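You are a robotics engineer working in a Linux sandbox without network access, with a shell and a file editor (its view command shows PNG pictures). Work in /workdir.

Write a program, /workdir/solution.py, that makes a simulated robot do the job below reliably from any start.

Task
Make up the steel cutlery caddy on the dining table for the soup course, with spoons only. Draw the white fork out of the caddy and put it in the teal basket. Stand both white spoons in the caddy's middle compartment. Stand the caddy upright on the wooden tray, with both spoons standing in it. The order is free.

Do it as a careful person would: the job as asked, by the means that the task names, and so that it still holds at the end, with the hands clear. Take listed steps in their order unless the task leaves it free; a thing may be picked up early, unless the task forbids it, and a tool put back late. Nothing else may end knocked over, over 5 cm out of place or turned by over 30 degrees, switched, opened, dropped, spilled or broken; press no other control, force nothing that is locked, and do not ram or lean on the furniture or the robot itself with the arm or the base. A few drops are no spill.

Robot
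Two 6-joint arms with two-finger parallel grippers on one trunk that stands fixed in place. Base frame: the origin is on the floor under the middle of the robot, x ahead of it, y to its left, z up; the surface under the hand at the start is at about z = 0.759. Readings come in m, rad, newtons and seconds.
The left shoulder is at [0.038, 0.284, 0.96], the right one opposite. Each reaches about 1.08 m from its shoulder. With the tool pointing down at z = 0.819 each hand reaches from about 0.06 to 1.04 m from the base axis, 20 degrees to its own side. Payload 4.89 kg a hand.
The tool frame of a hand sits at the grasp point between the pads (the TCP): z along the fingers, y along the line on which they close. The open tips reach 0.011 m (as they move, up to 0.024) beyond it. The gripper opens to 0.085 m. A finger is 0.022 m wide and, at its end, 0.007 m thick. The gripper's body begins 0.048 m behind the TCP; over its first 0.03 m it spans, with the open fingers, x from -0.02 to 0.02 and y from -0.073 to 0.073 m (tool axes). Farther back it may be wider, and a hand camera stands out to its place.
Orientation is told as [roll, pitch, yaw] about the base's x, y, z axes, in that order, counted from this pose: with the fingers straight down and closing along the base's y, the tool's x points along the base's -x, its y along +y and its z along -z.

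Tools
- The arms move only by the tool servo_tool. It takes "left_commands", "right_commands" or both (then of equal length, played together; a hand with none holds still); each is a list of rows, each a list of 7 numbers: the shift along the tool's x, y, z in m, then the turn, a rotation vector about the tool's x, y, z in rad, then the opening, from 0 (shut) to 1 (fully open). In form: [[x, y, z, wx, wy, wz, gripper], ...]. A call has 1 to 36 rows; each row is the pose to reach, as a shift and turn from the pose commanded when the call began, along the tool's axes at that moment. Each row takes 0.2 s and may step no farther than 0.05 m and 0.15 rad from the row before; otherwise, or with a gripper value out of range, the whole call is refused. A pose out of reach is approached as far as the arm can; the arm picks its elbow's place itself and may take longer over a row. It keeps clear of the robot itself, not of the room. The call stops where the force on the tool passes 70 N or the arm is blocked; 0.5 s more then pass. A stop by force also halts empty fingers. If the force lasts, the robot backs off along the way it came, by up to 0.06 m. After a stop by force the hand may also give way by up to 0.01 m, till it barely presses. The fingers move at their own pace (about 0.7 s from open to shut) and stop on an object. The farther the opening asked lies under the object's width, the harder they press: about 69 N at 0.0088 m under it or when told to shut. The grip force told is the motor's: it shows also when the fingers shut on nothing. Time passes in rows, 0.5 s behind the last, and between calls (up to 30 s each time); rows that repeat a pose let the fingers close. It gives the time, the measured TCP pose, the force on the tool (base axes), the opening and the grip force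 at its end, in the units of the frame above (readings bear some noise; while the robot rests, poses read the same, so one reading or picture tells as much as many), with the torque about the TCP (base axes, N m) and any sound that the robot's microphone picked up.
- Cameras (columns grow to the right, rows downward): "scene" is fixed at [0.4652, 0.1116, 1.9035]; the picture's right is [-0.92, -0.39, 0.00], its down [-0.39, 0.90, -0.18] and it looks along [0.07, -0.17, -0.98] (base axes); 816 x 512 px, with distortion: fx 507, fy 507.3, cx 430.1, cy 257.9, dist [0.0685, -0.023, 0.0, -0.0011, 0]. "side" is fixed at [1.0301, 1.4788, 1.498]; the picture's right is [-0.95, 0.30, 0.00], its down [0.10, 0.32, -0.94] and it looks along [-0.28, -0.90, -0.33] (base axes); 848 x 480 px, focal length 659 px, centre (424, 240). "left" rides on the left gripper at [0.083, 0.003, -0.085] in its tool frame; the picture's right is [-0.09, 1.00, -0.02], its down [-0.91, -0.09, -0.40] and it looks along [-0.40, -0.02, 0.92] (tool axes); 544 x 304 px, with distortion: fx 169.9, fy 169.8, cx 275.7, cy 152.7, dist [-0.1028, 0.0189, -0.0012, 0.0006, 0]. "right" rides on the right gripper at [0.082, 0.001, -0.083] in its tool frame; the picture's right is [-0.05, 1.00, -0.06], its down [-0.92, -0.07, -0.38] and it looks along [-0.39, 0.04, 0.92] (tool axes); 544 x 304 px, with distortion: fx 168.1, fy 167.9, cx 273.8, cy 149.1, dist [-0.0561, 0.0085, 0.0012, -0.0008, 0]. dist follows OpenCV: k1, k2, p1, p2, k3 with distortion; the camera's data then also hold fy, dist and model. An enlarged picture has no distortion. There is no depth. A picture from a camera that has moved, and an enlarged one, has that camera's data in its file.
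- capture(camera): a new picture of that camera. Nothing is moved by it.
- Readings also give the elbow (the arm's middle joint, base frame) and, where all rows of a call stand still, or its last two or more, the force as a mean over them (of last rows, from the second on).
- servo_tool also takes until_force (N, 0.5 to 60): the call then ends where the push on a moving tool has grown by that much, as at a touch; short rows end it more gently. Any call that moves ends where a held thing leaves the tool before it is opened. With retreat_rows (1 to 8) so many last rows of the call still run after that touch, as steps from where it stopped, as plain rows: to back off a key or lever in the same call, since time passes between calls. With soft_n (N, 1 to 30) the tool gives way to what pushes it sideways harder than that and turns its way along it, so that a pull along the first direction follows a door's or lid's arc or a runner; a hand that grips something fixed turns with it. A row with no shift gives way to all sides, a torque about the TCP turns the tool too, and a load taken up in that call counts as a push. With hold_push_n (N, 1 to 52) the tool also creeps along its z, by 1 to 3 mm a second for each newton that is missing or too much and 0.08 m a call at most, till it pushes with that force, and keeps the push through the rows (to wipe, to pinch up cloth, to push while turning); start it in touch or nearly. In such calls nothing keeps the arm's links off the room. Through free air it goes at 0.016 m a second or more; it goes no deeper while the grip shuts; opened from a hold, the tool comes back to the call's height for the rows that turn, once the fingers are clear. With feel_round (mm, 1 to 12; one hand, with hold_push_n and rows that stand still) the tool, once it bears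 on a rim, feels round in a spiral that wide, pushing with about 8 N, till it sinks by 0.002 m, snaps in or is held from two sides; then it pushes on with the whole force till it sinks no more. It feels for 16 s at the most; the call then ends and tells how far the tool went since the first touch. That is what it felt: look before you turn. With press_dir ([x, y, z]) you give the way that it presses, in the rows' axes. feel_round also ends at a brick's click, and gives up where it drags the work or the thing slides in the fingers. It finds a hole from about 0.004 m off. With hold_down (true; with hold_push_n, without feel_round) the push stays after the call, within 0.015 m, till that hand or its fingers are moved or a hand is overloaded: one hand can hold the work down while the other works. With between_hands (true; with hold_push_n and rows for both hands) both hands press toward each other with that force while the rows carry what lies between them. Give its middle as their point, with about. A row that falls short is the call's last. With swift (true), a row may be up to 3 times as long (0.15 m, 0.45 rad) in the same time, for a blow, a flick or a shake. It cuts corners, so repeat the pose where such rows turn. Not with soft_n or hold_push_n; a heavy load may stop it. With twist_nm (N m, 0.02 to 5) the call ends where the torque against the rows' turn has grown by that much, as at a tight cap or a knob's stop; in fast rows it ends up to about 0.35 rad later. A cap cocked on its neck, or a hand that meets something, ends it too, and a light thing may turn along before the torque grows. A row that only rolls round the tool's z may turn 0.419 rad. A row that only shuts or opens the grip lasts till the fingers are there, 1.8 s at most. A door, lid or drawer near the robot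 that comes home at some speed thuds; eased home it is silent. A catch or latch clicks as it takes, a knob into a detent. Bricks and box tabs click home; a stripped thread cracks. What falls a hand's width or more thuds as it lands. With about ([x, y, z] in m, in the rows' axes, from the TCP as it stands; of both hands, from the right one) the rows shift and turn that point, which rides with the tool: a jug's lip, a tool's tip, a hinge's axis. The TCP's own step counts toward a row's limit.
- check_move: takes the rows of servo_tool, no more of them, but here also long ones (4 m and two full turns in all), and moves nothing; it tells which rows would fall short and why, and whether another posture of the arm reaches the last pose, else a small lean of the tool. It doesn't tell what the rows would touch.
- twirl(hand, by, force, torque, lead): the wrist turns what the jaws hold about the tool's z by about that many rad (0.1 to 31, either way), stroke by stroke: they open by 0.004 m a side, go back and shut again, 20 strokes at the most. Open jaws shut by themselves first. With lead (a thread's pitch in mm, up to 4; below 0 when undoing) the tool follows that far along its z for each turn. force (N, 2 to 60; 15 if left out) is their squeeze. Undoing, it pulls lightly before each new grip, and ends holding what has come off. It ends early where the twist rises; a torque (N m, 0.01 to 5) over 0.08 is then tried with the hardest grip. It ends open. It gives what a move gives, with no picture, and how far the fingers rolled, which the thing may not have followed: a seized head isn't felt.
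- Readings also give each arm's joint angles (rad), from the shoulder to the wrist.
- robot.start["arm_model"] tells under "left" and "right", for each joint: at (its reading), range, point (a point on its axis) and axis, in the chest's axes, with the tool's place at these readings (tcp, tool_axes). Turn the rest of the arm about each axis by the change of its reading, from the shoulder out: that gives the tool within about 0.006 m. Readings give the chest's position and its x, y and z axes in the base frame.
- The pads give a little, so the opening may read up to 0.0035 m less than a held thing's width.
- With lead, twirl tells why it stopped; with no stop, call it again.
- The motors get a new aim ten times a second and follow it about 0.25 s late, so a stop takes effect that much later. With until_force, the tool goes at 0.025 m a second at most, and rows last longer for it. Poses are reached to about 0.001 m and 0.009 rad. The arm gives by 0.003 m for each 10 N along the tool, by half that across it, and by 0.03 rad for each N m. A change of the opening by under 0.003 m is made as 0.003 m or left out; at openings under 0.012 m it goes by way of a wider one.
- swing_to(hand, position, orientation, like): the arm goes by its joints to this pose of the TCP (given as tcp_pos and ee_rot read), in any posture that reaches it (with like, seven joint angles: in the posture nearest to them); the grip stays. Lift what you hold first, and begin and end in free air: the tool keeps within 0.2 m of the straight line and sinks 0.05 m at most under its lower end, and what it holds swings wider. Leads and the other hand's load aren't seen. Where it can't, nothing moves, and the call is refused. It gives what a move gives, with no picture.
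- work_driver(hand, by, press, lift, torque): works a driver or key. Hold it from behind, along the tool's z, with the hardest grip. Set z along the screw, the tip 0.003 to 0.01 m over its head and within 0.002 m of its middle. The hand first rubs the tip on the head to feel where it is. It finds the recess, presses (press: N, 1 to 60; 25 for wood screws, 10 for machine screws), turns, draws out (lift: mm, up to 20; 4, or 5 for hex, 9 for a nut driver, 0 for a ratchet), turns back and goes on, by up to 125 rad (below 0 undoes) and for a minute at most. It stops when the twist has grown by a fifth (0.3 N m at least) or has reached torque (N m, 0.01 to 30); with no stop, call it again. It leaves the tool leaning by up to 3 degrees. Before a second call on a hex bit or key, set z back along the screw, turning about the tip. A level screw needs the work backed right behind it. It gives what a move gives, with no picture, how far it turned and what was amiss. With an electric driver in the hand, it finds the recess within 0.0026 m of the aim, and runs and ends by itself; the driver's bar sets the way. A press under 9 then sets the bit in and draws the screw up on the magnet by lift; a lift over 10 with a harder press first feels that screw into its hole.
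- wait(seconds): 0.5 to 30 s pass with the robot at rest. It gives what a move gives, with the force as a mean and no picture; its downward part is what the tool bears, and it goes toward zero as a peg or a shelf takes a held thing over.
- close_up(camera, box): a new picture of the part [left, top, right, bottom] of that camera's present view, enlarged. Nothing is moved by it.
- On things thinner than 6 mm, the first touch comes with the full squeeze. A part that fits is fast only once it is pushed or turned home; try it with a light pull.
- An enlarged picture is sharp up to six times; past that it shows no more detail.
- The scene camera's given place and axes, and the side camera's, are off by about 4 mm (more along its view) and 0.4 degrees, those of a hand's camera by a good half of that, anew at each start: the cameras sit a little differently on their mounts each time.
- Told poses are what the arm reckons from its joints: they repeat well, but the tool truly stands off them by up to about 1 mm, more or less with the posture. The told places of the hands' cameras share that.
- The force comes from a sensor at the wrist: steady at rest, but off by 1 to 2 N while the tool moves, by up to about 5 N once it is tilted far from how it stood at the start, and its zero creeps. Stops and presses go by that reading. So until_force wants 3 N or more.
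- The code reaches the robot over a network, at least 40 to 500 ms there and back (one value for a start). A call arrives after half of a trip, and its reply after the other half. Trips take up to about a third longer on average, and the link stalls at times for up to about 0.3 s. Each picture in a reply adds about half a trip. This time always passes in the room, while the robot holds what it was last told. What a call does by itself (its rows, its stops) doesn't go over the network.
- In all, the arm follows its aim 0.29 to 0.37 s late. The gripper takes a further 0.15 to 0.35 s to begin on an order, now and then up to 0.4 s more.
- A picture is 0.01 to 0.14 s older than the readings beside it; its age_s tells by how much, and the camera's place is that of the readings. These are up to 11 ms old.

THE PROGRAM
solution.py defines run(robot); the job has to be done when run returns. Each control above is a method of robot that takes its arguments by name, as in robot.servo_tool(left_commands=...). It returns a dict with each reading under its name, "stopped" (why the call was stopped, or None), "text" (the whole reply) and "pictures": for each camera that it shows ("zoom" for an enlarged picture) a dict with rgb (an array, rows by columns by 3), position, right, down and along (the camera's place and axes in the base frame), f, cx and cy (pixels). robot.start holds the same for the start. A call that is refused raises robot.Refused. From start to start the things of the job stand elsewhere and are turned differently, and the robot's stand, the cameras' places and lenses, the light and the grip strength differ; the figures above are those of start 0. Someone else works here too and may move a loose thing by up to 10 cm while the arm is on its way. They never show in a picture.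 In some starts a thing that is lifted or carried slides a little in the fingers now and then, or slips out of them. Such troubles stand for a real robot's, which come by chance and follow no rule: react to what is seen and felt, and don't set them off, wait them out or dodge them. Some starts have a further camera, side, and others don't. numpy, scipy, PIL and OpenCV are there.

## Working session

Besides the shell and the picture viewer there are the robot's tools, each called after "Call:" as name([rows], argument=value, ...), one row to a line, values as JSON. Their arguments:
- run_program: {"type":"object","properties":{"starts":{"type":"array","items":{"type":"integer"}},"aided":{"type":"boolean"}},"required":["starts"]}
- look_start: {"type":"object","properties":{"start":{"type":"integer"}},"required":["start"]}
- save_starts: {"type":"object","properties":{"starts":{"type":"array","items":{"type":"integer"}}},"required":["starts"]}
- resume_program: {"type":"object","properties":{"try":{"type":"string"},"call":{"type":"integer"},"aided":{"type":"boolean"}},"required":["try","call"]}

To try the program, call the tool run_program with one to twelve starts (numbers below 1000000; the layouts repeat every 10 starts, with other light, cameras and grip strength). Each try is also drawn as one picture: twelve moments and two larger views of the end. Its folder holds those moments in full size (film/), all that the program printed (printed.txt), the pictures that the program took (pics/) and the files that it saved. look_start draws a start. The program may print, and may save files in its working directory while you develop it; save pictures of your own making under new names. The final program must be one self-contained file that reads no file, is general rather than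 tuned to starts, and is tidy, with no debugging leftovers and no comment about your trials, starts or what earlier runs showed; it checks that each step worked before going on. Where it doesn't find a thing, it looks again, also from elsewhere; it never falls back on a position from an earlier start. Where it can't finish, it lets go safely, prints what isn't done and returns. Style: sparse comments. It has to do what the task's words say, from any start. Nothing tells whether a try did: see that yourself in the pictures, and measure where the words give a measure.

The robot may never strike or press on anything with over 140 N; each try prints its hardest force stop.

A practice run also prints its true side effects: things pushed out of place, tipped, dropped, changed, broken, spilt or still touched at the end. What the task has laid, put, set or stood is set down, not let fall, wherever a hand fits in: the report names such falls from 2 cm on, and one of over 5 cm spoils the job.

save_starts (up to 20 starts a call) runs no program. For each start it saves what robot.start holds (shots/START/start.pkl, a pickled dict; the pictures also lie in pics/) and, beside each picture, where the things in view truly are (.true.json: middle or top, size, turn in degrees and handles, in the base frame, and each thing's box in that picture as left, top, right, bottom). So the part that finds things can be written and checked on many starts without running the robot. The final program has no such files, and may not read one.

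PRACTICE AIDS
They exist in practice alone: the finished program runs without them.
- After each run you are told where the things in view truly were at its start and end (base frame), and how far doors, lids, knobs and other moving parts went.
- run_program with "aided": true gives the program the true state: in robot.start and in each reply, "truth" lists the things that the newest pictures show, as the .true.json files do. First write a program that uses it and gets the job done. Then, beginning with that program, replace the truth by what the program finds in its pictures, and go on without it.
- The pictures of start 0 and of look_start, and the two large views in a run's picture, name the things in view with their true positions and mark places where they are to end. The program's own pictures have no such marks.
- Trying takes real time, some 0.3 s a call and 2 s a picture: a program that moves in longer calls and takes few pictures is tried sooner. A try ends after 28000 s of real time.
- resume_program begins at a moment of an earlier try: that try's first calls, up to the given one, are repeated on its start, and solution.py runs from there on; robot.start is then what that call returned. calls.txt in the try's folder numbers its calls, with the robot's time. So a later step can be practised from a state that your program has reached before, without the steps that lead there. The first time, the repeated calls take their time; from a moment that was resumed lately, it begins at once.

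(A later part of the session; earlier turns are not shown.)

```bash
cd /workdir && cat src/job.py
```

```text
# ---------------------------------------------------------------- the job

class Job:
    GOALS = {Fork: Basket, Spoon: Caddy, Caddy: Tray}
    TRIES = {Fork: 5, Spoon: 8, Caddy: 5}
    UNDONE = {Fork: "the fork is not in the basket", Spoon: "the two spoons do not stand in the middle compartment",
              Caddy: "the caddy does not stand on the tray"}

    def __init__(self, robot):
        self.robot = robot
        self.arms = [Arm(robot, "left"), Arm(robot, "right")]
        self.cameras = Cameras(robot, self.arms)
        self.level, self.measured = TABLE_HEIGHT, False
        self.vessels, self.peeks, self.overview = {}, [], None
        self.contents, self.lying, self.fork_in_basket = [], [], False
        self.errand = None

    # ---- what is where

    def standing(self):
        return [piece.at(self.vessels[Caddy].frame @ piece.frame) for piece in self.contents]

    def space(self, without=None):
        """The obstacles, less the one that is to be taken or is held."""
        things = [*self.vessels.values(), *self.lying]
        if isinstance(without, Caddy):
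            return Space(self.level, [thing for thing in things if not isinstance(thing, Caddy)])
        things += self.standing()
        return Space(self.level, [thing for thing in things if not same_piece(thing, without)])

    def undone(self):
        caddy, tray = self.vessels.get(Caddy), self.vessels.get(Tray)
        done = {Fork: self.fork_in_basket, Spoon: sum(map(in_place, self.contents)) == 2,
                Caddy: caddy and tray and tray.covers(apply(caddy.frame, caddy.rim()), -tray.WALL / 2).all()}
        return [kind for kind in done if not done[kind]]

    # ---- getting about

    def follow(self, arm, way):
        speed, spin = (0.1, 0.35) if isinstance(arm.load, Caddy) else (0.2, 0.6)
        climb = way[0][2, 3] - arm.tool[2, 3]
        walled_in = any(vessel.covers(arm.tool[:3, 3]) for kind, vessel in self.vessels.items() if kind is not Tray)
        clear = shifted(arm.tool, UP * (climb if walled_in else min(climb, 0.02)))
        risen = arm.near(way[0], 0.003, 0.02) or arm.move(clear, way[0], speed=speed / 2, spin=spin)
        if not (risen and (arm.near(way[-1], 0.001, 0.005) or arm.move(*way[1:], speed=speed, spin=spin))):
            self.check_hold(arm)
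            raise Setback(f"the {arm.name} arm did not get through: {arm.stopped or 'out of reach'}")

    def travel(self, arm, goal):
        """Go to the goal, or above it where it lies low; False where no way leads there."""
        heights = EMPTY_AT if arm.load is None else CARRIED_AT[self.errand.goal]
        for way in itertools.islice(self.space(arm.load).ways(arm, arm.tool, goal, arm.opening, arm.load, heights), 4):
            if arm.can_follow(way):
                self.follow(arm, way)
                return True
        return False

    def rise(self, arm):
        """Draw the empty hand back along its fingers and lift it over everything."""
        top = self.space().raised(arm.tool, arm.opening, None, OVER_ALL)
        if arm.short_of(top) > 0.003:
            if arm.short_of(top) > 0.045:
                arm.move(backed(arm.tool, STANDOFF), speed=0.04)
            arm.move(self.space().raised(arm.tool, arm.opening, None, OVER_ALL), speed=0.1)

    def park(self, arm):
        if arm.short_of(arm.parking()) > 0.02 and not self.travel(arm, arm.parking()):
            upright = pose(arm.base + 0.55 * unit((arm.tool[:3, 3] - arm.base) * (1, 1, 0)) + 0.15 * UP, FINGERS_DOWN)
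            if not (self.travel(arm, upright) and self.travel(arm, arm.parking())):
                raise Setback(f"the {arm.name} arm finds no way back")

    def make_room(self, arm):
        for other in self.arms:
            if other is not arm:
                self.park(other)

    def look(self, eye, target):
        """Bring a hand's camera to this place, or as near as one gets, aimed at the target. Gives its name."""
        aim = turn((0, -rad(10), 0)) @ UP
        for pull in (0, 0.04, 0.08, 0.12, 0.18, 0.25, 0.35):
            options = []
            for arm, yaw in itertools.product(self.arms, rad(np.arange(0, 360, 15))):
                out = (eye - arm.base) * (1, 1, 0)
                place = eye + pull * unit(out) * np.sign(0.55 - np.linalg.norm(out))
                axes = tool_axes(yaw)
                hinge = np.cross(axes @ aim, unit(target - place))
                axes = turn(unit(hinge) * np.arcsin(np.linalg.norm(hinge))) @ axes
                tool = pose(place - axes @ self.cameras.mounts[arm.name][:3, 3], axes)
                if arm.slack(tool) > 0.05:
                    _, distance, angle = arm.line(arm.tool, tool)
                    options.append((5 * distance + angle + 3 * np.exp(-arm.slack(tool) / 0.15), arm, tool))
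            for _, arm, tool in sorted(options, key=lambda option: option[0])[:8:2]:
                self.make_room(arm)
                self.rise(arm)
                arm.opening = FULL_OPEN
                if self.travel(arm, tool):
                    self.cameras.calibrate(arm)
                    return arm.name
        raise Setback("no hand gets there to have a look")

    # ---- looking

    def overviews(self):
        """Wide views of the table: the scene camera's, then a hand's from over one part of it after another."""
        yield self.overview
        for x, y in ((0.5, 0.2), (0.85, 0.2), (0.85, -0.25), (0.5, -0.25)):
            target = np.array([x, y, self.level])
            yield self.cameras.panorama(self.look(target * (0.85, 1, 1) + 0.45 * UP, target))

    def locate(self, kind):
        known = self.vessels.get(kind)
        for view in self.overviews():
            found = spot_vessel(known or kind(None), view, self.level, 0.04 if kind is Tray and not known else 0.0)
            if found:
                return found
        raise Setback(f"the {kind.NAME} is not to be seen standing on the table")

    def survey(self):
        for arm in self.arms:
            self.cameras.calibrate(arm)
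            self.park(arm)
        self.overview = self.cameras.panorama("scene")
        self.contents, self.lying = [], []
        for kind in (Tray, Basket, Caddy):
            self.vessels[kind] = self.locate(kind)
        self.look_into_caddy()
        DBG_survey(self)

    def look_into_caddy(self):
        rough = self.vessels[Caddy]
        lift = Tray.FLOOR * self.vessels[Tray].covers(rough.frame[:3, 3])
        from_above = self.cameras.close_up("scene", rough.corners(0, 0.1, 0.04))
        rough, above_share = fit_vessel(rough.at(shifted(rough.frame, lift * UP)), [from_above])
        views, caddy = [], rough
        for x, y in ((0.04, 0.09), (-0.04, -0.09)):
            camera = self.look(apply(caddy.frame, (x, y, 0.345)), apply(caddy.frame, caddy.size * UP))
            views.append(self.cameras.close_up(camera, caddy.corners(0, 0.11, 0.03), 0.01))
            caddy = fit_vessel(caddy, views, 0.008, 0.008, 0.03)[0]
        if not self.measured:
            scale = np.mean(fit_vessel(caddy, views, 0.004, 0.006, 0.02, 0.02)[0].size[:2] / Caddy.SIZE[:2])
            caddy.size = np.array(Caddy.SIZE) * (scale if abs(scale - 1) > 0.015 else 1)
        caddy, share = fit_vessel(caddy, views, 0.003, 0.004, 0.02)
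        DBG("caddy share", share, above_share)
        if share < 0.65:
            raise Setback("the caddy is not standing where it was just seen")
        if not self.measured:
            self.register(caddy.frame[:3, 3] - rough.frame[:3, 3], above_share > 0.65)
        self.vessels[Caddy] = caddy
        fits = [(view, *fit_vessel(caddy, [view], 0.006, 0.002, 0.02)) for view in views]
        self.peeks = [Peek(view, fit) for view, fit, share in (*fits, (from_above, rough, above_share)) if share > 0.6]
        self.contents = caddy_contents([Spoon, Spoon] + [Fork] * (not self.fork_in_basket), self.peeks)

    def register(self, shift, by_scene_camera):
        """Correct the table's height and the scene camera's place by where the hand has seen the caddy."""
        self.level, self.measured = self.level + shift[2], True
        self.vessels = {kind: vessel.at(shifted(vessel.frame, shift)) for kind, vessel in self.vessels.items()}
        if by_scene_camera and np.linalg.norm(shift) < 0.035:
            self.cameras.errors["scene"] = shift
            self.overview = self.overview.moved(pose(shift))

    def look_into_basket(self):
        basket = self.vessels[Basket]
        camera = self.look(apply(basket.frame, 0.33 * UP), basket.frame[:3, 3])
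        view = self.cameras.close_up(camera, basket.corners(high=-0.05), 0.01)
        forks = [fit_lying(Fork, guess.frame, [view]) for guess in spot_lying(Fork, view, self.level + basket.FLOOR, 5)
                 if basket.covers(guess.point(Fork.LENGTH / 2))]
        DBG("in basket", [round(f.match, 2) for f in forks])
        self.fork_in_basket = any(fork.match > 0.6 for fork in forks)

    def bed(self, piece):
        """The flat frame on the table or the tray on which a piece is lying."""
        on_tray = self.vessels[Tray].covers(piece.point(piece.LENGTH / 2))
        return flat_pose(*piece.frame[:2, 3], self.level + Tray.FLOOR * on_tray, yaw_of(piece.frame))

    def loose(self, kind):
        """The pieces of this kind that lie about, each seen from close by."""
        far_end = max(vessel.frame[0, 3] for vessel in self.vessels.values()) + 0.1
        examined = []
        for view in self.overviews():
            guesses = [fit_lying(kind, self.bed(guess), [view]) for guess in spot_lying(kind, view, self.level, 12)
                       if guess.middle()[0] < far_end and not self.vessels[Basket].covers(guess.middle())]
            likely = []
            for guess in sorted(guesses, key=lambda piece: -piece.match):
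                if guess.match > 0.6 and not any(same_piece(guess, other) for other in likely + examined):
                    likely.append(guess)
            DBG("guesses", [(g.point(0.08)[:2].round(2).tolist(), round(g.match, 2)) for g in likely])
            self.lying += [piece for piece in likely if piece.match > 0.72]
            for guess in likely[:3]:
                piece = self.examine(guess)
                examined.append(guess)
                self.lying = [other for other in self.lying if not same_piece(guess, other)]
                if piece.match > 0.62:
                    self.lying.append(piece)
                    yield piece

    def examine(self, guess):
        bed, views = self.bed(guess), []
        for aside in (0.07, -0.07):
            camera = self.look(apply(bed, (0.08, aside, 0.3)), apply(bed, (0.08, 0, 0)))
            views.append(self.cameras.close_up(camera, guess.points(), 0.025))
            piece = fit_lying(type(guess), bed, views)
            DBG_piece("examined", piece)
            if piece.match < 0.45:
                break
        return piece

    def track(self, arm, kind, ignored=0.0):
        """See where the vessel stands now. Gives how far that is from where it was taken to be."""
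        known = self.vessels[kind]
        cameras = ("scene", arm.name) if kind is Tray else (arm.name, "scene")
        for camera in cameras:
            view = self.cameras.close_up(camera, known.corners(low=known.size[2] - known.SKIRT))
            found, share = fit_vessel(known, [view], 0.005, 0.0005, 0.025)
            DBG_vessel("track %s %.2f" % (camera, share), found)
            if share > 0.62:
                break
        else:
            views = (self.cameras.close_up(camera, known.corners(), 0.14) for camera in cameras)
            found = next(filter(None, (spot_vessel(known, view, known.frame[2, 3]) for view in views)), None)
            if found is None:
                raise Setback(f"the {kind.NAME} is no longer where it was")
            if found.frame[:3, 0] @ known.frame[:3, 0] < 0:
                found.frame = found.frame @ flat_pose(0, 0, 0, np.pi)
            DBG_vessel("refound", found)
        if found.strayed(known) > ignored:
            self.vessels[kind] = found
        return found.strayed(known)

    def has_gone(self, arm, kind):
        """Whether the vessel has been moved away under the hand."""
        known = self.vessels[kind]
        view = self.cameras.close_up(arm.name, known.corners(low=known.size[2] - known.SKIRT))
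        found, share = fit_vessel(known, [view], 0.003, 0.002, 0.015)
        DBG_vessel("gone? %.2f" % share, found)
        return False

    def recheck(self, arm, thing, lying):
        """The thing as the hand's camera shows it on the way down to it."""
        if lying:
            view = self.cameras.close_up(arm.name, thing.points())
            found = fit_piece(thing, [view], (0.004, 0.004, 0.0003), (0.02, 0.005, 0.05))
        else:
            before = self.vessels[Caddy]
            if self.track(arm, Caddy) > 0.008:
                raise Setback("the caddy has been moved")
            caddy = self.vessels[Caddy]
            if isinstance(thing, Caddy):
                return caddy
            local = thing.at(inverse(before.frame) @ thing.frame)
            peeks = [*self.peeks, Peek(self.cameras.close_up(arm.name, caddy.corners(0, 0.11, 0.04), 0.005), caddy)]
            for peek in peeks:
                peek.claim([other for other in self.contents if not same_piece(other, local)])
            found = fit_piece(local, peeks, (0.001, 0.002, 0.002), (0.05, 0.02, 0.02))
            found.frame = caddy.frame @ found.frame
        DBG_piece("recheck", found)
        if found.match < 0.45:
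            raise Setback(f"the {thing.NAME} has been moved")
        return found

    def check_hold(self, arm):
        if arm.load is not None and not arm.holds():
            name, arm.load = arm.load.NAME, None
            raise Setback(f"the {name} has slipped out of the fingers")

    def inspect(self, arm):
        """See how the load sits in the fingers now."""
        self.check_hold(arm)
        held = arm.load.at(arm.tool @ arm.load.frame)
        if isinstance(held, Caddy):
            view = self.cameras.close_up(arm.name, held.corners(low=0.11))
            found, share = fit_vessel(held, [view], 0.004, 0.004, 0.02, tilt=0.05)
            DBG_vessel("in hand %.2f strayed %.4f tilt %.1f" % (share, found.strayed(held), np.degrees(np.arccos(min(1, found.frame[2, 2])))), found)
            if share < 0.7 or found.strayed(held) < 0.005:
                return
        else:
            pivot = apply(inverse(arm.load.frame), 0.017 * UP)[0]
            view = self.cameras.close_up(arm.name, held.points(), 0.02)
            found = fit_piece(held, [view], (0.002, 0.0007, 0.001), (0.02, 0.06, 0.03), pivot)
            if found.match < 0.62:
                view = self.cameras.close_up(arm.name, held.points(), 0.05)
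                wider = fit_piece(held, [view], (0.007, 0.001, 0.003), (0.1, 0.3, 0.1), pivot)
                found = max(found, wider, key=lambda piece: piece.match)
            DBG_piece("in hand", found)
            if found.match < 0.45:
                return
        arm.load = found.at(inverse(arm.tool) @ found.frame)

    # ---- moving things

    def place(self, goal, spot):
        """A spot in the base frame. The goal is a kind of vessel, or None for the table."""
        return self.vessels[goal].frame @ spot.frame if goal else spot.frame

    def spots(self, thing, goal):
        if goal:
            return {Tray: tray_spots, Caddy: caddy_spots, Basket: basket_spots}[goal](self.vessels[goal], thing)
        final, wanted = self.GOALS[type(thing)], {}
        holds = [(arm, grasp, grasp.cost) for arm in self.arms for grasp in piece_grasps(thing, True)[::2]]
        for cost, (arm, grasp, _) in self.placings(thing, final, self.spots(thing, final), holds):
            wanted.setdefault((arm, id(grasp)), (arm, grasp, cost))
            if len(wanted) == 8:
                break
        return table_spots(self.space(thing), thing, self.bed(thing), wanted.values()) if wanted else []

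    def placings(self, thing, goal, spots, holds):
        """For holds (arm, grasp, cost): the ways to set the thing down on one of the spots, from the easiest on."""
        space = self.space(thing)
        others = Space(self.level, [other for other in space.things if other is not self.vessels.get(goal)])
        options, balls = [], thing.balls()
        for spot in spots:
            swept = [place_balls(shifted(self.place(goal, spot), up * UP), balls) for up in (0, 0.015, 0.03, 0.05, 0.08)]
            cost = spot.cost + others.tightness(np.vstack(swept))
            options += [(cost + hold_cost, arm, grasp, spot) for arm, grasp, hold_cost in holds if np.isfinite(cost)]

        def effort(arm, grasp, spot):
            put = self.place(goal, spot) @ grasp.tool
            cost = space.effort(arm, put, grasp.width + RELEASE)
            return cost + 0.1 * arm.line(thing.frame @ grasp.tool, put)[2] if np.isfinite(cost) else cost

        return cheapest_first(options, effort)

    def plan(self, thing, lying, goal):
        """An errand with an arm and a grasp with which the thing can be both taken and set down."""
        around, space, spots = self.space(), self.space(thing), self.spots(thing, goal)
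        if isinstance(thing, Caddy):
            grasps, near = caddy_grasps(thing), around
        else:
            grasps, near = piece_grasps(thing, lying) if goal else makeshift_grasps(thing), space
        holds = [(arm, grasp, grasp.cost + near.effort(arm, thing.frame @ grasp.tool, grasp.opening))
                 for arm in self.arms for grasp in grasps]
        failed = Counter()
        for cost, (arm, grasp, spot) in self.placings(thing, goal, spots, [h for h in holds if np.isfinite(h[2])]):
            key = arm.name, grasp.tool.tobytes()
            if failed[key] >= 4 or failed[arm] >= 25:
                continue
            take, put = thing.frame @ grasp.tool, self.place(goal, spot) @ grasp.tool
            there = next(around.ways(arm, arm.tool, backed(take, STANDOFF), grasp.opening), None)
            onward = there and next(space.ways(arm, take, put, grasp.width, thing.at(inverse(grasp.tool)),
                                               CARRIED_AT[goal]), None)
            if onward:
                self.make_room(arm)
                if arm.can_follow([*there[::3], there[-1], take, *onward[::3], onward[-1], put]):
                    DBG_plan(cost, arm, grasp, spot, take, put)
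                    return Errand(cost, arm, grasp, there, thing.frame, goal, spot, spots)
                there = arm.can_follow([*there, take])
            failed.update({key: 1 if there else 4, arm: 1})
        return None

    def take(self, thing, lying):
        arm, grasp = self.errand.arm, self.errand.grasp
        arm.opening = grasp.opening
        self.follow(arm, self.errand.way)
        for distance in (STANDOFF, 0.004 * lying):
            known, thing = thing, self.recheck(arm, thing, lying)
            self.lying = [thing if other is known else other for other in self.lying]
            goal = backed(thing.frame @ grasp.tool, distance)
            if not arm.feel(backed(thing.frame @ grasp.tool, STANDOFF), goal) and arm.short_of(goal) > 0.005:
                raise Setback(f"the fingers met something on their way to the {thing.NAME}")
        if lying and not arm.stopped:
            arm.feel(shifted(thing.frame @ grasp.tool, -0.008 * UP), force=3.0, speed=0.005)
        DBG("at grasp", arm.stopped is not None, (arm.tool - thing.frame @ grasp.tool)[:3, 3] * 1000, arm.force)
        if arm.stopped:
            arm.move(shifted(arm.tool, 0.0006 * UP))
        arm.grip(grasp.width - SQUEEZE)
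        DBG("gripped", arm.width, arm.squeeze, grasp.width, (arm.tool - thing.frame @ grasp.tool)[:3, 3] * 1000, arm.force)
        if not arm.holds() or arm.width > grasp.width + 0.005:
            arm.grip(grasp.opening)
            raise Setback(f"the fingers did not close on the {thing.NAME} as they should")
        arm.load = thing.at(inverse(arm.tool) @ thing.frame)
        self.errand = self.errand._replace(origin=thing.frame)
        self.lying = [other for other in self.lying if not same_piece(other, thing)]
        self.contents = [local for local, other in zip(self.contents, self.standing()) if not same_piece(other, thing)]

    def deliver(self):
        arm, goal, spots = self.errand.arm, self.errand.goal, [self.errand.spot]
        for _ in range(5):
            spot = next((s for s in spots if self.travel(arm, self.place(goal, s) @ inverse(arm.load.frame))), None)
            if spot is None:
                raise Setback(f"the {arm.load.NAME} can't be set down in its place as it is held")
            if goal:
                self.track(arm, goal)
            self.inspect(arm)
            if self.lower(arm, self.place(goal, spot)) and not (goal and self.has_gone(arm, goal)):
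                return self.release(arm)
            self.check_hold(arm)
            hold = arm, Grasp(inverse(arm.load.frame), arm.width, arm.width, 0.0), 0.0
            placings = self.placings(arm.load.at(arm.tool @ arm.load.frame), goal, self.errand.spots, [hold])
            spots = (spot for _, (_, _, spot) in itertools.islice(placings, 12))
        raise Setback(f"the {arm.load.NAME} did not go down into its place")

    def lower(self, arm, frame):
        """Bring the load straight down, and into its lie only just over the ground. False where that didn't work."""
        space, end = self.space(arm.load), frame @ inverse(arm.load.frame)
        hanging = carried(arm.load, arm.tool, end)[1]
        above = shifted(hanging, (arm.tool[2, 3] - end[2, 3] - 0.002) * UP)
        if not arm.near(above, 0.015, 0.15) or np.isinf(space.tightness(arm.balls(end, arm.width))):
            DBG("not lowering", arm.line(arm.tool, above)[1:], space.gaps(arm.balls(end, arm.width)))
            return False
        ground, line = lowest(place_balls(frame, arm.load.balls())) - self.level, arm.line(hanging, end)[0]
        down = [space.raised(line(t), arm.width, arm.load, ground + 0.015 - 0.009 * t) for t in np.linspace(0, 1, 5)]
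        if isinstance(arm.load, Caddy):
            touched = not (arm.feel(above, *down, force=6) and arm.feel(shifted(end, -0.012 * UP), force=6, speed=0.01))
            DBG("lowered", touched, arm.tool[2, 3] - end[2, 3], arm.force)
            return touched and arm.short_of(end) < 0.02 and arm.holds()
        arm.feel(above, *down, end)
        DBG("lowered", arm.stopped is not None, arm.tool[2, 3] - end[2, 3], arm.force)
        return arm.short_of(end) < 0.008 and arm.holds()

    def release(self, arm):
        """Open the fingers and leave; where walls keep them from opening, a little higher up."""
        shut, opening = arm.opening, max(arm.width + RELEASE, 0.014)
        for _ in range(3):
            arm.grip(opening)
            DBG("released", arm.width, opening)
            if arm.width > opening - 0.001:
                break
            arm.grip(min(shut, arm.width - 0.004))
            arm.move(shifted(arm.tool, 0.004 * UP))
        arm.load = None
        self.rise(arm)

    def let_go(self):
        """Set down what a hand still holds, where it was taken from if it gets there, and lift the hands clear."""
        for arm in self.arms:
            if arm.load is not None and arm.holds():
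                load, origin = arm.load, self.errand.origin
                try:
                    back = self.travel(arm, origin @ inverse(load.frame)) and self.lower(arm, origin)
                except Setback:
                    back = False
                if not back and arm.holds():
                    drop = lowest(place_balls(arm.tool @ load.frame, load.balls())) - self.level
                    arm.feel(shifted(arm.tool, -drop * UP))
                self.release(arm)
            arm.load = None
            self.rise(arm)

    def misplaced(self, kind):
        """The things of this kind that are not where they belong, and whether each is lying."""
        if kind is Caddy:
            yield self.vessels[Caddy], False
            return
        for local, piece in zip(self.contents, self.standing()):
            if isinstance(piece, kind) and not in_place(local):
                yield piece, False
        for piece in self.loose(kind):
            yield piece, True

    def shift(self, kind):
        """Put one thing of this kind where it belongs, or first where it can be taken for that. False if none can be."""
        missing = 2 - sum(map(in_place, self.contents)) if kind is Spoon else 1
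        for thing, lying in itertools.islice(self.misplaced(kind), missing):
            errand = self.plan(thing, lying, self.GOALS[kind])
            just_laid = self.errand is not None and self.errand.goal is None
            if lying and (errand is None or (errand.cost > AWKWARD and not just_laid)):
                errand = self.plan(thing, lying, None) or errand
            if errand:
                self.errand = errand
                self.take(thing, lying)
                self.deliver()
                return True
        print(f"No {kind.NAME} is found that a hand can take now.")
        return False

    def work(self):
        """Look, do the next thing that is undone, and look again. Gives what is left undone."""
        tries, blocked, undone = Counter(), Counter(), list(self.GOALS)
        while tries["look"] < 3:
            try:
                tries["look"] += 1
                self.survey()
                if not self.fork_in_basket and not any(isinstance(piece, Fork) for piece in self.contents):
                    self.look_into_basket()
                tries["look"], undone = 0, self.undone()
                hopeful = [kind for kind in undone if tries[kind] < self.TRIES[kind] and blocked[kind] < 2]
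                if not hopeful:
                    break
                kind = min(hopeful, key=lambda kind: blocked[kind])
                tries[kind] += 1
                blocked[kind] += not self.shift(kind)
            except (Setback, self.robot.Refused) as trouble:
                print(f"Looking again: {trouble}.")
                self.let_go()
        return undone

    def finish(self):
        for arm in self.arms:
            try:
                self.park(arm)
            except (Setback, self.robot.Refused) as trouble:
                print(f"Left as it is: {trouble}.")


def same_piece(one, other):
    if not (isinstance(one, Piece) and type(one) is type(other)):
        return False
    return np.linalg.norm(one.point(one.HEAD) - other.point(one.HEAD)) < 0.012


def in_place(piece):
    """Whether a piece, given in the caddy's frame, is a spoon standing in the middle compartment."""
    return isinstance(piece, Spoon) and abs(piece.point(0.06)[0]) < Caddy.DIVIDER


def run(robot):
    robot = DBG_robot(robot)
    job = Job(robot)
    undone = job.work()
    job.finish()
    DBG_end(job)
    print("Not done: " + "; ".join(job.UNDONE[kind] for kind in undone) + "." if undone else "Done.")
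```

```bash
cd /workdir && cat src/view.py src/find.py src/dbg.py
```

```text
# ---------------------------------------------------------------- pictures

class View:
    """A picture without distortion, with the place of its camera."""

    DIRECTIONS = 16

    def __init__(self, rgb, eye, axes, focal, centre, clear=None):
        self.rgb, self.eye, self.axes, self.focal, self.centre = rgb, eye, axes, focal, np.asarray(centre, float)
        self.shape = np.array(rgb.shape[1::-1])
        self.clear = np.ones(rgb.shape[:2], np.uint8) if clear is None else clear
        self.maps = {}

    @classmethod
    def of(cls, picture):
        axes = np.column_stack([picture[k] for k in ("right", "down", "along")])
        return cls(np.asarray(picture["rgb"], np.float32), np.array(picture["position"]), axes, picture["f"],
                   (picture["cx"] - 0.5, picture["cy"] - 0.5))

    def project(self, points):
        local = (points - self.eye) @ self.axes
        return self.centre + self.focal * local[..., :2] / np.maximum(local[..., 2:], 0.01)

    def holds(self, pixels):
        return np.all((pixels >= 1) & (pixels <= self.shape - 2), axis=-1) & (self.sample(self.clear, pixels) > 0)

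    def sample(self, image, pixels):
        pixels = np.rint(np.clip(pixels, 0, self.shape - 1)).astype(int)
        return image[pixels[..., 1], pixels[..., 0]]

    def cover(self, balls):
        """Mark what these balls hide."""
        depths = (balls[:, :3] - self.eye) @ self.axes[:, 2]
        for (x, y), depth, radius in zip(self.project(balls[:, :3]), depths, balls[:, 3]):
            if depth > 2 * radius + 0.01:
                cv2.circle(self.clear, (int(x), int(y)), int((radius + 0.001) * self.focal / depth), 0, -1)

    def pixel_size(self, point):
        return abs((point - self.eye) @ self.axes[:, 2]) / self.focal

    def colours(self, points):
        """The colours at a grid of points, and which of the points are in view."""
        pixels = self.project(points).astype(np.float32)
        return cv2.remap(self.rgb, pixels, None, cv2.INTER_LINEAR, borderMode=cv2.BORDER_REPLICATE), self.holds(pixels)

    def crop(self, points, margin):
        pixels, pad = self.project(points), margin / self.pixel_size(points.mean(axis=0))
        low = np.clip(pixels.min(axis=0) - pad, 0, self.shape - 16).astype(int)
        high = np.clip(pixels.max(axis=0) + pad, low + 16, self.shape).astype(int)
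        box = np.s_[low[1]:high[1], low[0]:high[0]]
        return View(self.rgb[box], self.eye, self.axes, self.focal, self.centre - low, self.clear[box])

    def moved(self, motion):
        return View(self.rgb, apply(motion, self.eye), motion[:3, :3] @ self.axes, self.focal, self.centre, self.clear)

    def edge_distances(self, kind):
        """For each direction of falling tint, the distance in pixels to the nearest such edge."""
        if kind.tint not in self.maps:
            image = cv2.GaussianBlur(kind.tint(self.rgb).astype(np.float32), (0, 0), 1.0)
            dx, dy = (cv2.Sobel(image, cv2.CV_32F, i, 1 - i) / 8 for i in (1, 0))
            level = max(3.6 * np.median(np.append(np.hypot(dx, dy)[self.clear > 0], 0)), kind.CONTRAST)
            edges = cv2.Canny((100 * dx).astype(np.int16), (100 * dy).astype(np.int16), 60 * level, 100 * level,
                              L2gradient=True)
            rows, columns = np.nonzero(edges)
            angle = np.arctan2(-dy[rows, columns], -dx[rows, columns])
            maps = []
            for k in range(self.DIRECTIONS if kind.SIGNED else self.DIRECTIONS // 2):
                agree = np.cos(angle - 2 * np.pi * k / self.DIRECTIONS)
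                keep = (agree if kind.SIGNED else np.abs(agree)) > np.cos(2 * np.pi / self.DIRECTIONS)
                blank = np.ones(edges.shape, np.uint8)
                blank[rows[keep], columns[keep]] = 0
                maps.append(np.minimum(cv2.distanceTransform(blank, cv2.DIST_L2, 3), 500))
            self.maps[kind.tint] = np.array(maps)
        return self.maps[kind.tint]

    def edge_match(self, kind, points, along, slop):
        """How well each outline point lies on an edge (0..1), and how much outline it stands for in the picture."""
        pixels = self.project(points)
        step = self.project(points + 0.001 * along) - pixels
        maps = self.edge_distances(kind)
        direction = np.rint(np.arctan2(step[..., 0], -step[..., 1]) * self.DIRECTIONS / (2 * np.pi)).astype(int)
        seen = self.holds(pixels)
        pixels = np.clip(pixels, 0, self.shape - 2)
        column, row = np.moveaxis(pixels.astype(int), -1, 0)
        right, down = np.moveaxis(pixels % 1, -1, 0)
        flat, at = maps.ravel(), (direction % len(maps) * self.shape[1] + row) * self.shape[0] + column
        upper, lower = (flat[i] * (1 - right) + flat[i + 1] * right for i in (at, at + self.shape[0]))
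        size = self.pixel_size(points.reshape(-1, 3)[0])
        match = 1 / (1 + ((upper * (1 - down) + lower * down) / max(slop / size, 1.6)) ** 2)
        return match, seen * np.hypot(step[..., 0], step[..., 1]) * size / 0.001

    def visible(self, points):
        return 1.0

    def whiteness(self, kind, frames):
        return 0.0


class Peek(View):
    """A view into the caddy, in the caddy's own frame, where cutlery shows white on black."""

    def __init__(self, view, caddy):
        view = view.crop(caddy.corners(low=0.1, high=0.04), 0.015).moved(inverse(caddy.frame))
        super().__init__(view.rgb, view.eye, view.axes, view.focal, view.centre, view.clear)
        self.caddy = caddy.at(np.eye(4))
        self.step = self.pixel_size(UP * caddy.size[2])
        grey = cv2.GaussianBlur(brightness(self.rgb), (0, 0), 1.0)
        grey /= np.percentile(grey, 97)
        inside = self.filled(caddy.rim(inset=0.003)) * self.clear
        white = cv2.morphologyEx(inside * (grey > 0.36), cv2.MORPH_OPEN, self.brush(0.0045))
        self.content = white.astype(float) - inside * (grey < 0.2)
        self.unclaimed = np.ones_like(inside)

    def crop(self, points, margin):
        return self

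    def brush(self, width):
        return cv2.getStructuringElement(cv2.MORPH_ELLIPSE, (int(width / self.step) | 1,) * 2)

    def filled(self, outline):
        return cv2.fillPoly(np.zeros(self.shape[::-1], np.uint8), [np.rint(self.project(outline)).astype(np.int32)], 1)

    def claim(self, pieces):
        """Leave out of account what these pieces cover."""
        self.unclaimed[:] = 1
        for piece in pieces:
            self.unclaimed *= 1 - cv2.dilate(self.filled(piece.points(140)), self.brush(0.005))

    def unclaimed_white(self):
        return np.sum(self.unclaimed * (self.content > 0)) * self.step ** 2

    def visible(self, points):
        lit = np.clip(points[..., 2] / 0.1, 0.2, 1) ** 2
        return lit * self.caddy.shows(points, self.eye) * self.sample(self.unclaimed, self.project(points))

    def whiteness(self, kind, frames):
        surface, area = kind.surface()
        points = spread_out(frames, surface, surface)[0]
        facing = np.abs(np.sum(unit(self.eye - points) * frames[:, None, :3, 2], axis=-1))
        return (self.sample(self.content, self.project(points)) * self.visible(points) * np.maximum(facing, 0.2)) @ area


class Cameras:
    def __init__(self, robot, arms):
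        self.robot, self.arms = robot, {arm.name: arm for arm in arms}
        self.data = robot.start["pictures"]
        self.mounts, self.errors = {}, {}
        for name, picture in self.data.items():
            view = View.of(picture)
            self.mounts[name] = inverse(self.carrier(name)) @ pose(view.eye, view.axes)

    def carrier(self, name):
        return self.arms[name].tool if name in self.arms else np.eye(4)

    def pixels(self, name, points):
        data = self.data[name]
        local = apply(inverse(self.carrier(name) @ self.mounts[name]), points)
        ray = np.clip(local[:, :2] / np.maximum(local[:, 2:], 0.01), -1.7, 1.7)
        k1, k2 = data.get("dist", (0, 0))[:2]
        square = np.minimum(np.sum(ray ** 2, axis=1, keepdims=True), (data["cx"] / data["f"]) ** 2 * 1.4)
        return (data["cx"], data["cy"]) + data["f"] * ray * (1 + k1 * square + k2 * square ** 2)

    def part(self, name, low, high):
        box = [int(v) for v in (*low, *high)]
        view = View.of(self.robot.close_up(camera=name, box=box)["pictures"]["zoom"])
        view.eye = view.eye + self.carrier(name)[:3, :3] @ self.errors.get(name, np.zeros(3))
        for arm in self.arms.values():
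            view.cover(arm.balls(arm.tool, arm.width))
        return view

    def bounds(self, name, points, margin):
        points = np.asarray(points)
        pixels = self.pixels(name, np.vstack([points + s * margin for s in np.vstack([np.eye(3), -np.eye(3)])]))
        shape = np.array(self.data[name]["rgb"].shape[1::-1])
        low, high = np.clip(pixels.min(axis=0), 0, shape), np.clip(pixels.max(axis=0), 0, shape)
        half = np.maximum(high - low, shape / 6) / 2
        middle = np.clip((low + high) / 2, half, shape - half)
        return middle - half, middle + half

    def close_up(self, name, points, margin=0.015):
        return self.part(name, *self.bounds(name, points, margin))

    def calibrate(self, arm):
        """Correct the place of a hand's camera by its own open fingers."""
        if arm.name not in self.errors and arm.width > FULL_OPEN - 0.001:
            pads = apply(arm.tool, list(itertools.product((-0.011, 0.011), (-0.055, 0.055), (-0.015, 0.012))))
            view = self.close_up(arm.name, pads, 0.005)
            view.clear[:] = 1
            error, share = camera_error(view, arm.tool)
            DBG("calibrate", arm.name, error, share)
            if share > 0.58:
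                self.errors[arm.name] = error

    def panorama(self, name):
        """The whole view at twice the detail, joined from four enlarged quarters."""
        data = self.data[name]
        shape = np.array(data["rgb"].shape[1::-1])
        focal, centre = 2 * data["f"], 2 * np.array([data["cx"], data["cy"]])
        total, weight = np.zeros((*2 * shape[::-1], 3), np.float32), np.zeros(2 * shape[::-1], np.float32)
        for corner in itertools.product((0, 0.46), repeat=2):
            tile = self.part(name, shape * corner, shape * corner + 0.54 * shape)
            scale = focal / tile.focal
            warp = np.column_stack([scale * np.eye(2), centre - scale * tile.centre])
            feather = np.outer(np.bartlett(tile.shape[1]), np.bartlett(tile.shape[0])).astype(np.float32)
            total += cv2.warpAffine(tile.rgb * feather[..., None], warp, tuple(2 * shape))
            weight += cv2.warpAffine(feather, warp, tuple(2 * shape))
        return View(total / (weight[..., None] + 1e-9), tile.eye, tile.axes, focal, centre, np.uint8(weight > 0))


# ---------------------------------------------------------------- finding things

def search(score, spread, slop, rounds=14, count=260, start=None):
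    """Maximise score(guesses, slop) with a shrinking cloud of guesses while the tolerated slop narrows."""
    random = np.random.default_rng(0)
    spread = np.asarray(spread, float)
    best = np.zeros(len(spread)) if start is None else start
    mean, shape = best, np.diag(spread)
    for now in np.geomspace(slop, 0.0003, rounds):
        guesses = mean + random.standard_normal((count, len(shape))) @ shape
        guesses[0], guesses[1] = best, mean
        elite = guesses[np.argsort(-score(guesses, now))[:count // 9]]
        best, previous, mean = elite[0], mean, elite.mean(axis=0)
        shape = np.vstack([1.15 * (elite - (mean + previous) / 2) / np.sqrt(len(elite)), 0.015 * np.diag(spread)])
    return best


def varied(frame, guesses, pivot):
    """The frame shifted by guesses[:, :3] and turned by guesses[:, 3:6] about a pivot, all in its own axes."""
    steps = np.tile(np.eye(4), (len(guesses), 1, 1))
    steps[:, :3, :3] = Rotation.from_rotvec(guesses[:, 3:6]).as_matrix()
    steps[:, :3, 3] = guesses[:, :3] + pivot - steps[:, :3, :3] @ pivot
    return frame @ steps


def spread_out(frames, points, along):
    axes = frames[:, :3, :3].transpose(0, 2, 1)
    return points @ axes + frames[:, None, :3, 3], along @ axes


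def fit_vessel(vessel, views, shift=0.008, lift=0.0, spin=0.05, stretch=0.0, tilt=0.0):
    """Lay the vessel's outline on the edges of the views. Gives the vessel and the share of its outline found."""
    views = [view.crop(vessel.corners(), 0.03 + 3 * shift) for view in views]
    outlines = [vessel.outline(view.eye) for view in views]
    spread = np.array([shift, shift, lift, tilt, tilt, spin, stretch, stretch])

    def shares(guesses, slop):
        frames = varied(vessel.frame, guesses, vessel.size * UP)
        scale = np.column_stack([1 + guesses[:, 6:], np.ones(len(guesses))])[:, None]
        found = seen = 0
        for view, (points, along) in zip(views, outlines):
            match, weight = view.edge_match(vessel, *spread_out(frames, points * scale, along), slop)
            found, seen = found + (match * (weight > 0)).mean(axis=1), seen + (weight > 0).mean(axis=1)
        return found / len(views), seen / len(views)

    def score(guesses, slop):
        found, seen = shares(guesses, slop)
        return found - 0.4 * seen - 0.002 * np.sum((guesses / (spread + 1e-9)) ** 2, axis=1)

    best = search(score, spread, shift)[None]
    found, seen = shares(best, 0.001)
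    fitted = type(vessel)(varied(vessel.frame, best, vessel.size * UP)[0], vessel.size * (*1 + best[0, 6:], 1))
    return fitted, found[0] / max(seen[0], 0.4)


def plan_view(view, height, step):
    """The space in reach as seen straight from above: its points, their colours and which are in view."""
    x, y = np.meshgrid(np.arange(0.12, 1.4, step), np.arange(-0.75, 0.75, step))
    points = np.dstack([x, y, np.full(x.shape, height)])
    return (points, *view.colours(points))


def peaks(scores, count, apart):
    scores = scores.copy()
    for _ in range(count):
        row, column = np.unravel_index(scores.argmax(), scores.shape)
        yield row, column
        cv2.circle(scores, (int(column), int(row)), int(apart), float(scores.min()), -1)


def spot_vessel(vessel, view, level, stretch=0.0):
    """Search a whole view for the vessel, by a patch of its colour and size and then by its outline."""
    step = 0.005
    points, colours, seen = plan_view(view, level + vessel.size[2] - vessel.SKIRT / 3, step)
    patch = np.where(seen, vessel.mask(colours), 0.3).astype(np.float32)
    span = np.arange(-1, 1.001, step / (0.6 * vessel.size[0] + 0.05)) * (0.6 * vessel.size[0] + 0.05)
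    around = np.dstack([*np.meshgrid(span, span), np.zeros((len(span),) * 2)])
    yaws, scores = rad(np.arange(0, 180, 7.5)), []
    for yaw in yaws:
        outside = vessel.outside(around @ turn(UP * yaw))
        inner, ring = outside < 0, (outside > 0.01) & (outside < 0.04)
        scores.append(cv2.filter2D(patch, -1, (inner / inner.sum() - ring / ring.sum()).astype(np.float32)))
    best, which = np.max(scores, axis=0), np.argmax(scores, axis=0)
    finds = [(0.0, None)]
    for at in peaks(best, 3, 0.1 / step):
        if best[at] > max(0.35, 0.7 * best.max()):
            guess = vessel.at(flat_pose(*points[at][:2], level, yaws[which[at]]))
            found, share = fit_vessel(guess, [view], 0.012, 0.0, 0.1, max(stretch, 0.01))
            finds.append((share * best[at], found if stretch else vessel.at(found.frame)))
    score, found = max(finds, key=lambda find: find[0])
    return found if score > 0.25 else None


def piece_evidence(kind, frames, views, slop, count=140):
    """For each frame: how much of the piece is found less how much is missed, and the share of its outline found."""
    points, along = spread_out(frames, *kind.outline(count))
    found = shown = white = 0
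    for view in views:
        match, weight = view.edge_match(kind, points, along, slop)
        weight = weight * view.visible(points)
        found, shown = found + (match * weight).mean(axis=1), shown + weight.mean(axis=1)
        white = white + view.whiteness(kind, frames)
    return (found - 0.35 * shown + 0.3 * white) / len(views), found / (shown + 0.02)


def fit_piece(piece, views, shift, spin, pivot=None):
    """Lay the piece's outline on the edges of the views; shift and spin tell how far off it may be, in its own axes."""
    views = [view.crop(piece.points(), 0.025 + 3 * max(shift)) for view in views]
    spread, pivot = np.array([*shift, *spin]), piece.spine(piece.HEAD if pivot is None else pivot)

    def score(guesses, slop):
        evidence = piece_evidence(piece, varied(piece.frame, guesses, pivot), views, slop)[0]
        return evidence - 0.003 * np.sum((guesses / (spread + 1e-9)) ** 2, axis=1)

    frames = varied(piece.frame, search(score, spread, max(0.003, 0.6 * max(shift)), count=400)[None], pivot)
    return type(piece)(frames[0], piece_evidence(piece, frames, views, 0.0007)[1][0])


def spot_lying(kind, view, level, count):
    """The likeliest places in a whole view where such a piece lies flat."""
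    step = 0.0015
    points, colours, seen = plan_view(view, level + 0.007, step)
    maps = View(colours, UP, np.eye(3), 1, (0, 0), np.uint8(seen)).edge_distances(kind)[:, ::2, ::2]
    maps = seen[::2, ::2] / (1 + (maps / 2.2) ** 2)
    maps = np.array([m - cv2.blur(m, (21, 21)) for m in maps])
    pad, (rows, columns) = 32, maps.shape[1:]
    maps = np.pad((100 * maps).astype(np.int16), ((0, 0), (pad, pad), (pad, pad)))
    outline, along = (part[::3] for part in kind.outline(150))
    best, yaws = np.zeros((rows, columns), np.int16), np.zeros((rows, columns))
    for yaw in rad(np.arange(0, 360, 4)):
        offsets = np.rint((outline - (kind.LENGTH / 2, 0, 0)) @ turn(-UP * yaw) / (2 * step)).astype(int) + pad
        normals = np.arctan2(along[:, 1], along[:, 0]) + yaw + np.pi / 2
        total = np.zeros_like(best)
        for (x, y, _), k in zip(offsets, np.rint(normals * len(maps) / np.pi).astype(int) % len(maps)):
            total += maps[k, y:y + rows, x:x + columns]
        yaws[total > best] = yaw
        best = np.maximum(best, total)
    return [kind(flat_pose(*points[2 * r, 2 * c, :2], level, yaws[r, c]) @ pose((-kind.LENGTH / 2, 0, 0)),
                 best[r, c] / 100 / len(outline)) for r, c in peaks(best, count, 0.02 / step)]


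def fit_lying(kind, bed, views):
    """The best fit of such a piece lying about this flat frame, on either face. It takes two views to tell which."""
    shift = (0.006, 0.006, 0.002 if len(views) > 1 else 0.0005)
    return max((fit_piece(kind(bed @ face), views, shift, (0.04, 0.01, 0.07), kind.LENGTH / 2) for face in kind.faces()),
               key=lambda piece: piece.match)


def standing_frames(guesses):
    """Frames of a piece in the caddy, from its foot (x, y), its place at the rim's height (x, y) and its roll."""
    count = len(guesses)
    foot = np.column_stack([guesses[:, :2], np.full(count, Caddy.FLOOR)])
    axis = unit(np.column_stack([guesses[:, 2:4], np.full(count, Caddy.SIZE[2])]) - foot)
    across = unit(np.cross(np.column_stack([np.cos(guesses[:, 4]), np.sin(guesses[:, 4]), np.zeros(count)]), axis))
    frames = np.tile(np.eye(4), (count, 1, 1))
    frames[:, :3] = np.stack([axis, across, np.cross(axis, across), foot], axis=-1)
    return frames


def spot_standing(kind, compartment, peeks):
    """The best fit of such a piece standing head up in one compartment, and the evidence for it."""
    middle, half = np.array([0.059 * compartment, 0] * 2 + [0]), np.array([0.027, 0.04, 0.034, 0.05, np.pi])

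    def score(guesses, slop, count=140):
        outside = np.maximum(np.abs(guesses - middle) - half, 0)[:, :4].sum(axis=1)
        return piece_evidence(kind, standing_frames(guesses), peeks, slop, count)[0] - 10 * outside

    guesses = middle + half * np.random.default_rng(0).uniform(-1, 1, (12000, 5))
    white = sum(peek.whiteness(kind, standing_frames(guesses)) for peek in peeks) / len(peeks)
    if white.max() < 0.04:
        return 0.0, None
    guesses = guesses[np.argsort(-white)[:1500]]
    guesses, finds = guesses[np.argsort(-score(guesses, 0.003, 60))], []
    while len(finds) < 5 and len(guesses):
        finds.append(search(score, (0.012, 0.012, 0.004, 0.004, 0.3), 0.003, 12, 200, guesses[0]))
        apart = np.linalg.norm(guesses[:, 2:4] - guesses[0, 2:4], axis=1)
        guesses = guesses[(apart > 0.014) | (np.abs(wrap(guesses[:, 4] - guesses[0, 4])) > 1.0)]
    frames = standing_frames(np.array(finds))
    evidence, share = piece_evidence(kind, frames, peeks, 0.0007)
    return evidence.max(), kind(frames[evidence.argmax()], share[evidence.argmax()])


def caddy_contents(kinds, peeks):
    """Which of these pieces stand in the caddy, in its own frame: the fewest that account for the white in it."""
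    kinds, pieces = list(kinds), []
    while kinds and max(peek.unclaimed_white() for peek in peeks) > 0.009 ** 2:
        finds = [spot_standing(kind, place, peeks) for kind in dict.fromkeys(kinds) for place in (-1, 0, 1)]
        evidence, piece = max(finds, key=lambda find: find[0])
        DBG("contents", [round(p.unclaimed_white() * 1e6) for p in peeks], ["%.2f" % f[0] for f in finds], piece and piece.match)
        if evidence < 0.08:
            break
        pieces.append(piece)
        kinds.remove(type(piece))
        for peek in peeks:
            peek.claim(pieces)
    return pieces


def camera_error(view, tool):
    """The shift, in tool axes, that puts a hand's camera where the open finger pads show it to be."""
    inner, outer, tip, root = FULL_OPEN / 2, FULL_OPEN / 2 + 0.0072, 0.0113, -0.0262
    lines = np.array([((-0.011, inner, root), (-0.011, inner, tip - 0.004)), ((-0.007, inner, tip), (0.007, inner, tip)),
                      ((0.011, outer, root), (0.011, outer, tip - 0.004)), ((0.011, inner, root), (0.011, outer, root)),
                      ((0.0098, inner, tip - 0.0012), (0.0098, outer, tip - 0.0012)),
                      ((-0.011, inner, root), (0.011, inner, root))])
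    lines = np.vstack([lines, lines * (1, -1, 1)])
    points = np.vstack([np.linspace(*line, 12)[1:-1] for line in lines])
    along = np.repeat(unit(lines[:, 1] - lines[:, 0]), 10, axis=0) @ tool[:3, :3].T

    def share(shifts, slop):
        return view.edge_match(Piece, apply(tool, points - shifts[:, None]), along, slop)[0].mean(axis=1)

    best = search(share, [0.003] * 3, 0.001, count=900)
    return best, share(best[None], 0.0)[0]


import pickle as _pickle, builtins as _b, time as _time
np.set_printoptions(precision=4,suppress=True,linewidth=170)
_out=open('out.txt','w'); _log=open('log.pk','wb')
def DBG(*a): _b.print('[%d %.0fs]'%(SPY.n,SPY.clock),*a,file=_out,flush=True)
def print(*a): DBG('PRINT',*a); _b.print('[%d]'%SPY.n,*a)
class Spy:
    def __init__(s,r):
        s._r=r; s.start=r.start; s.Refused=r.Refused; s.n=0; s.truth=r.start.get('truth'); s.clock=0
        _pickle.dump((0,'start',{},{x:y for x,y in r.start.items() if x not in('pictures','text')}),_log)
    def __getattr__(s,k):
        f=getattr(s._r,k)
        def g(**a):
            s.n+=1
            try: r=f(**a)
            except s.Refused as e: DBG('REFUSED',k,e); raise
            s.last=r; s.clock=r.get('clock',s.clock)
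            if r.get('truth') and k!='close_up': s.truth=r['truth']
            _pickle.dump((s.n,k,{x:y for x,y in a.items() if 'commands' not in x},{x:y for x,y in r.items() if x not in('pictures','text')}),_log); _log.flush()
            ex=[l for l in r['text'].split('\n') if not l.startswith(('left_','right_','chest','clock','left joints','right joints','taken')) and 'times; it has' not in l]
            if ex and (k!='check_move' or 'would fall short' in r['text']): DBG('   ',k,' | '.join(ex)[:260])
            return r
        return g
def DBG_robot(r):
    global SPY
    SPY=Spy(r); DBG_config(); return SPY
def _tpose(t): return pose(t.get('centre',t.get('top')),turn(UP*rad(t['yaw']))@turn([0,-rad(t.get('tilt',0)),0]))
def _true(name): return [t for t in SPY.truth or [] if t['name']==name]
def DBG_vessel(m,v):
    ts=_true({'caddy':'cutlery caddy','basket':'slotted basket','tray':'tray'}[v.NAME]); e=''
    if ts:
        F=_tpose(ts[0]); F[2,3]-={'caddy':.0625,'basket':.0575,'tray':.009}[v.NAME]
        e='err %s %.1fdeg'%(((v.frame[:3,3]-F[:3,3])*1000).round(1),np.degrees(wrap(2*(yaw_of(v.frame)-yaw_of(F)))/2))
    DBG(m,v.NAME,v.frame[:3,3].round(3),'%.0f'%np.degrees(yaw_of(v.frame)),e)
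def DBG_piece(m,p):
    e=''
    ts=[type(p)(_tpose(t)@pose((-p.LENGTH/2,0,-0.0057))) for t in _true('plastic '+p.NAME)]
    if ts:
        b=min(ts,key=lambda t:np.linalg.norm(t.point(.1)-p.point(.1))); R=b.frame[:3,:3]
        e='err head%s foot%s true tilt %.0f'%(((p.point(.13)-b.point(.13))@R*1000).round(0),((p.point(0.)-b.point(0.))@R*1000).round(0),np.degrees(np.arcsin(R[2,0])))
    DBG(m,p.NAME,'m%.2f'%p.match,p.point(.13).round(3),'tilt %.0f up %.2f'%(np.degrees(np.arcsin(p.frame[2,0])),p.frame[2,2]),e)
def DBG_survey(j):
    for v in j.vessels.values(): DBG_vessel('survey',v)
    for p,l in zip(j.standing(),j.contents): DBG_piece('standing head%s foot%s'%((l.point(.13)*1000).round(),(l.point(0)*1000).round()),p)
def DBG_plan(cost,arm,grasp,spot,take,put):
    ln=lambda T:np.degrees(np.arccos(-T[2,2]))
    DBG('plan %.2f'%cost,arm.name,'pad',(apply(grasp.tool,.017*UP)*1000).round(),'tilt %.0f open %.3f'%(np.degrees(np.arcsin(-grasp.tool[0,2])),grasp.opening),'lean %.0f -> %.0f'%(ln(take),ln(put)),'slack %.2f %.2f'%(arm.slack(take),arm.slack(put)),'spot',(spot.frame[:3,3]*1000).round(),'yaw %.0f elev %.0f face %d'%(np.degrees(yaw_of(spot.frame)),np.degrees(np.arcsin(spot.frame[2,0])),np.sign(spot.frame[2,2])))
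def DBG_end(j):
    DBG('END',[(t['name'],t.get('tilt')) for t in SPY.truth or [] if 'plastic' in t['name']],'cpu %.0f'%_time.process_time())
def DBG_config(): pass
```

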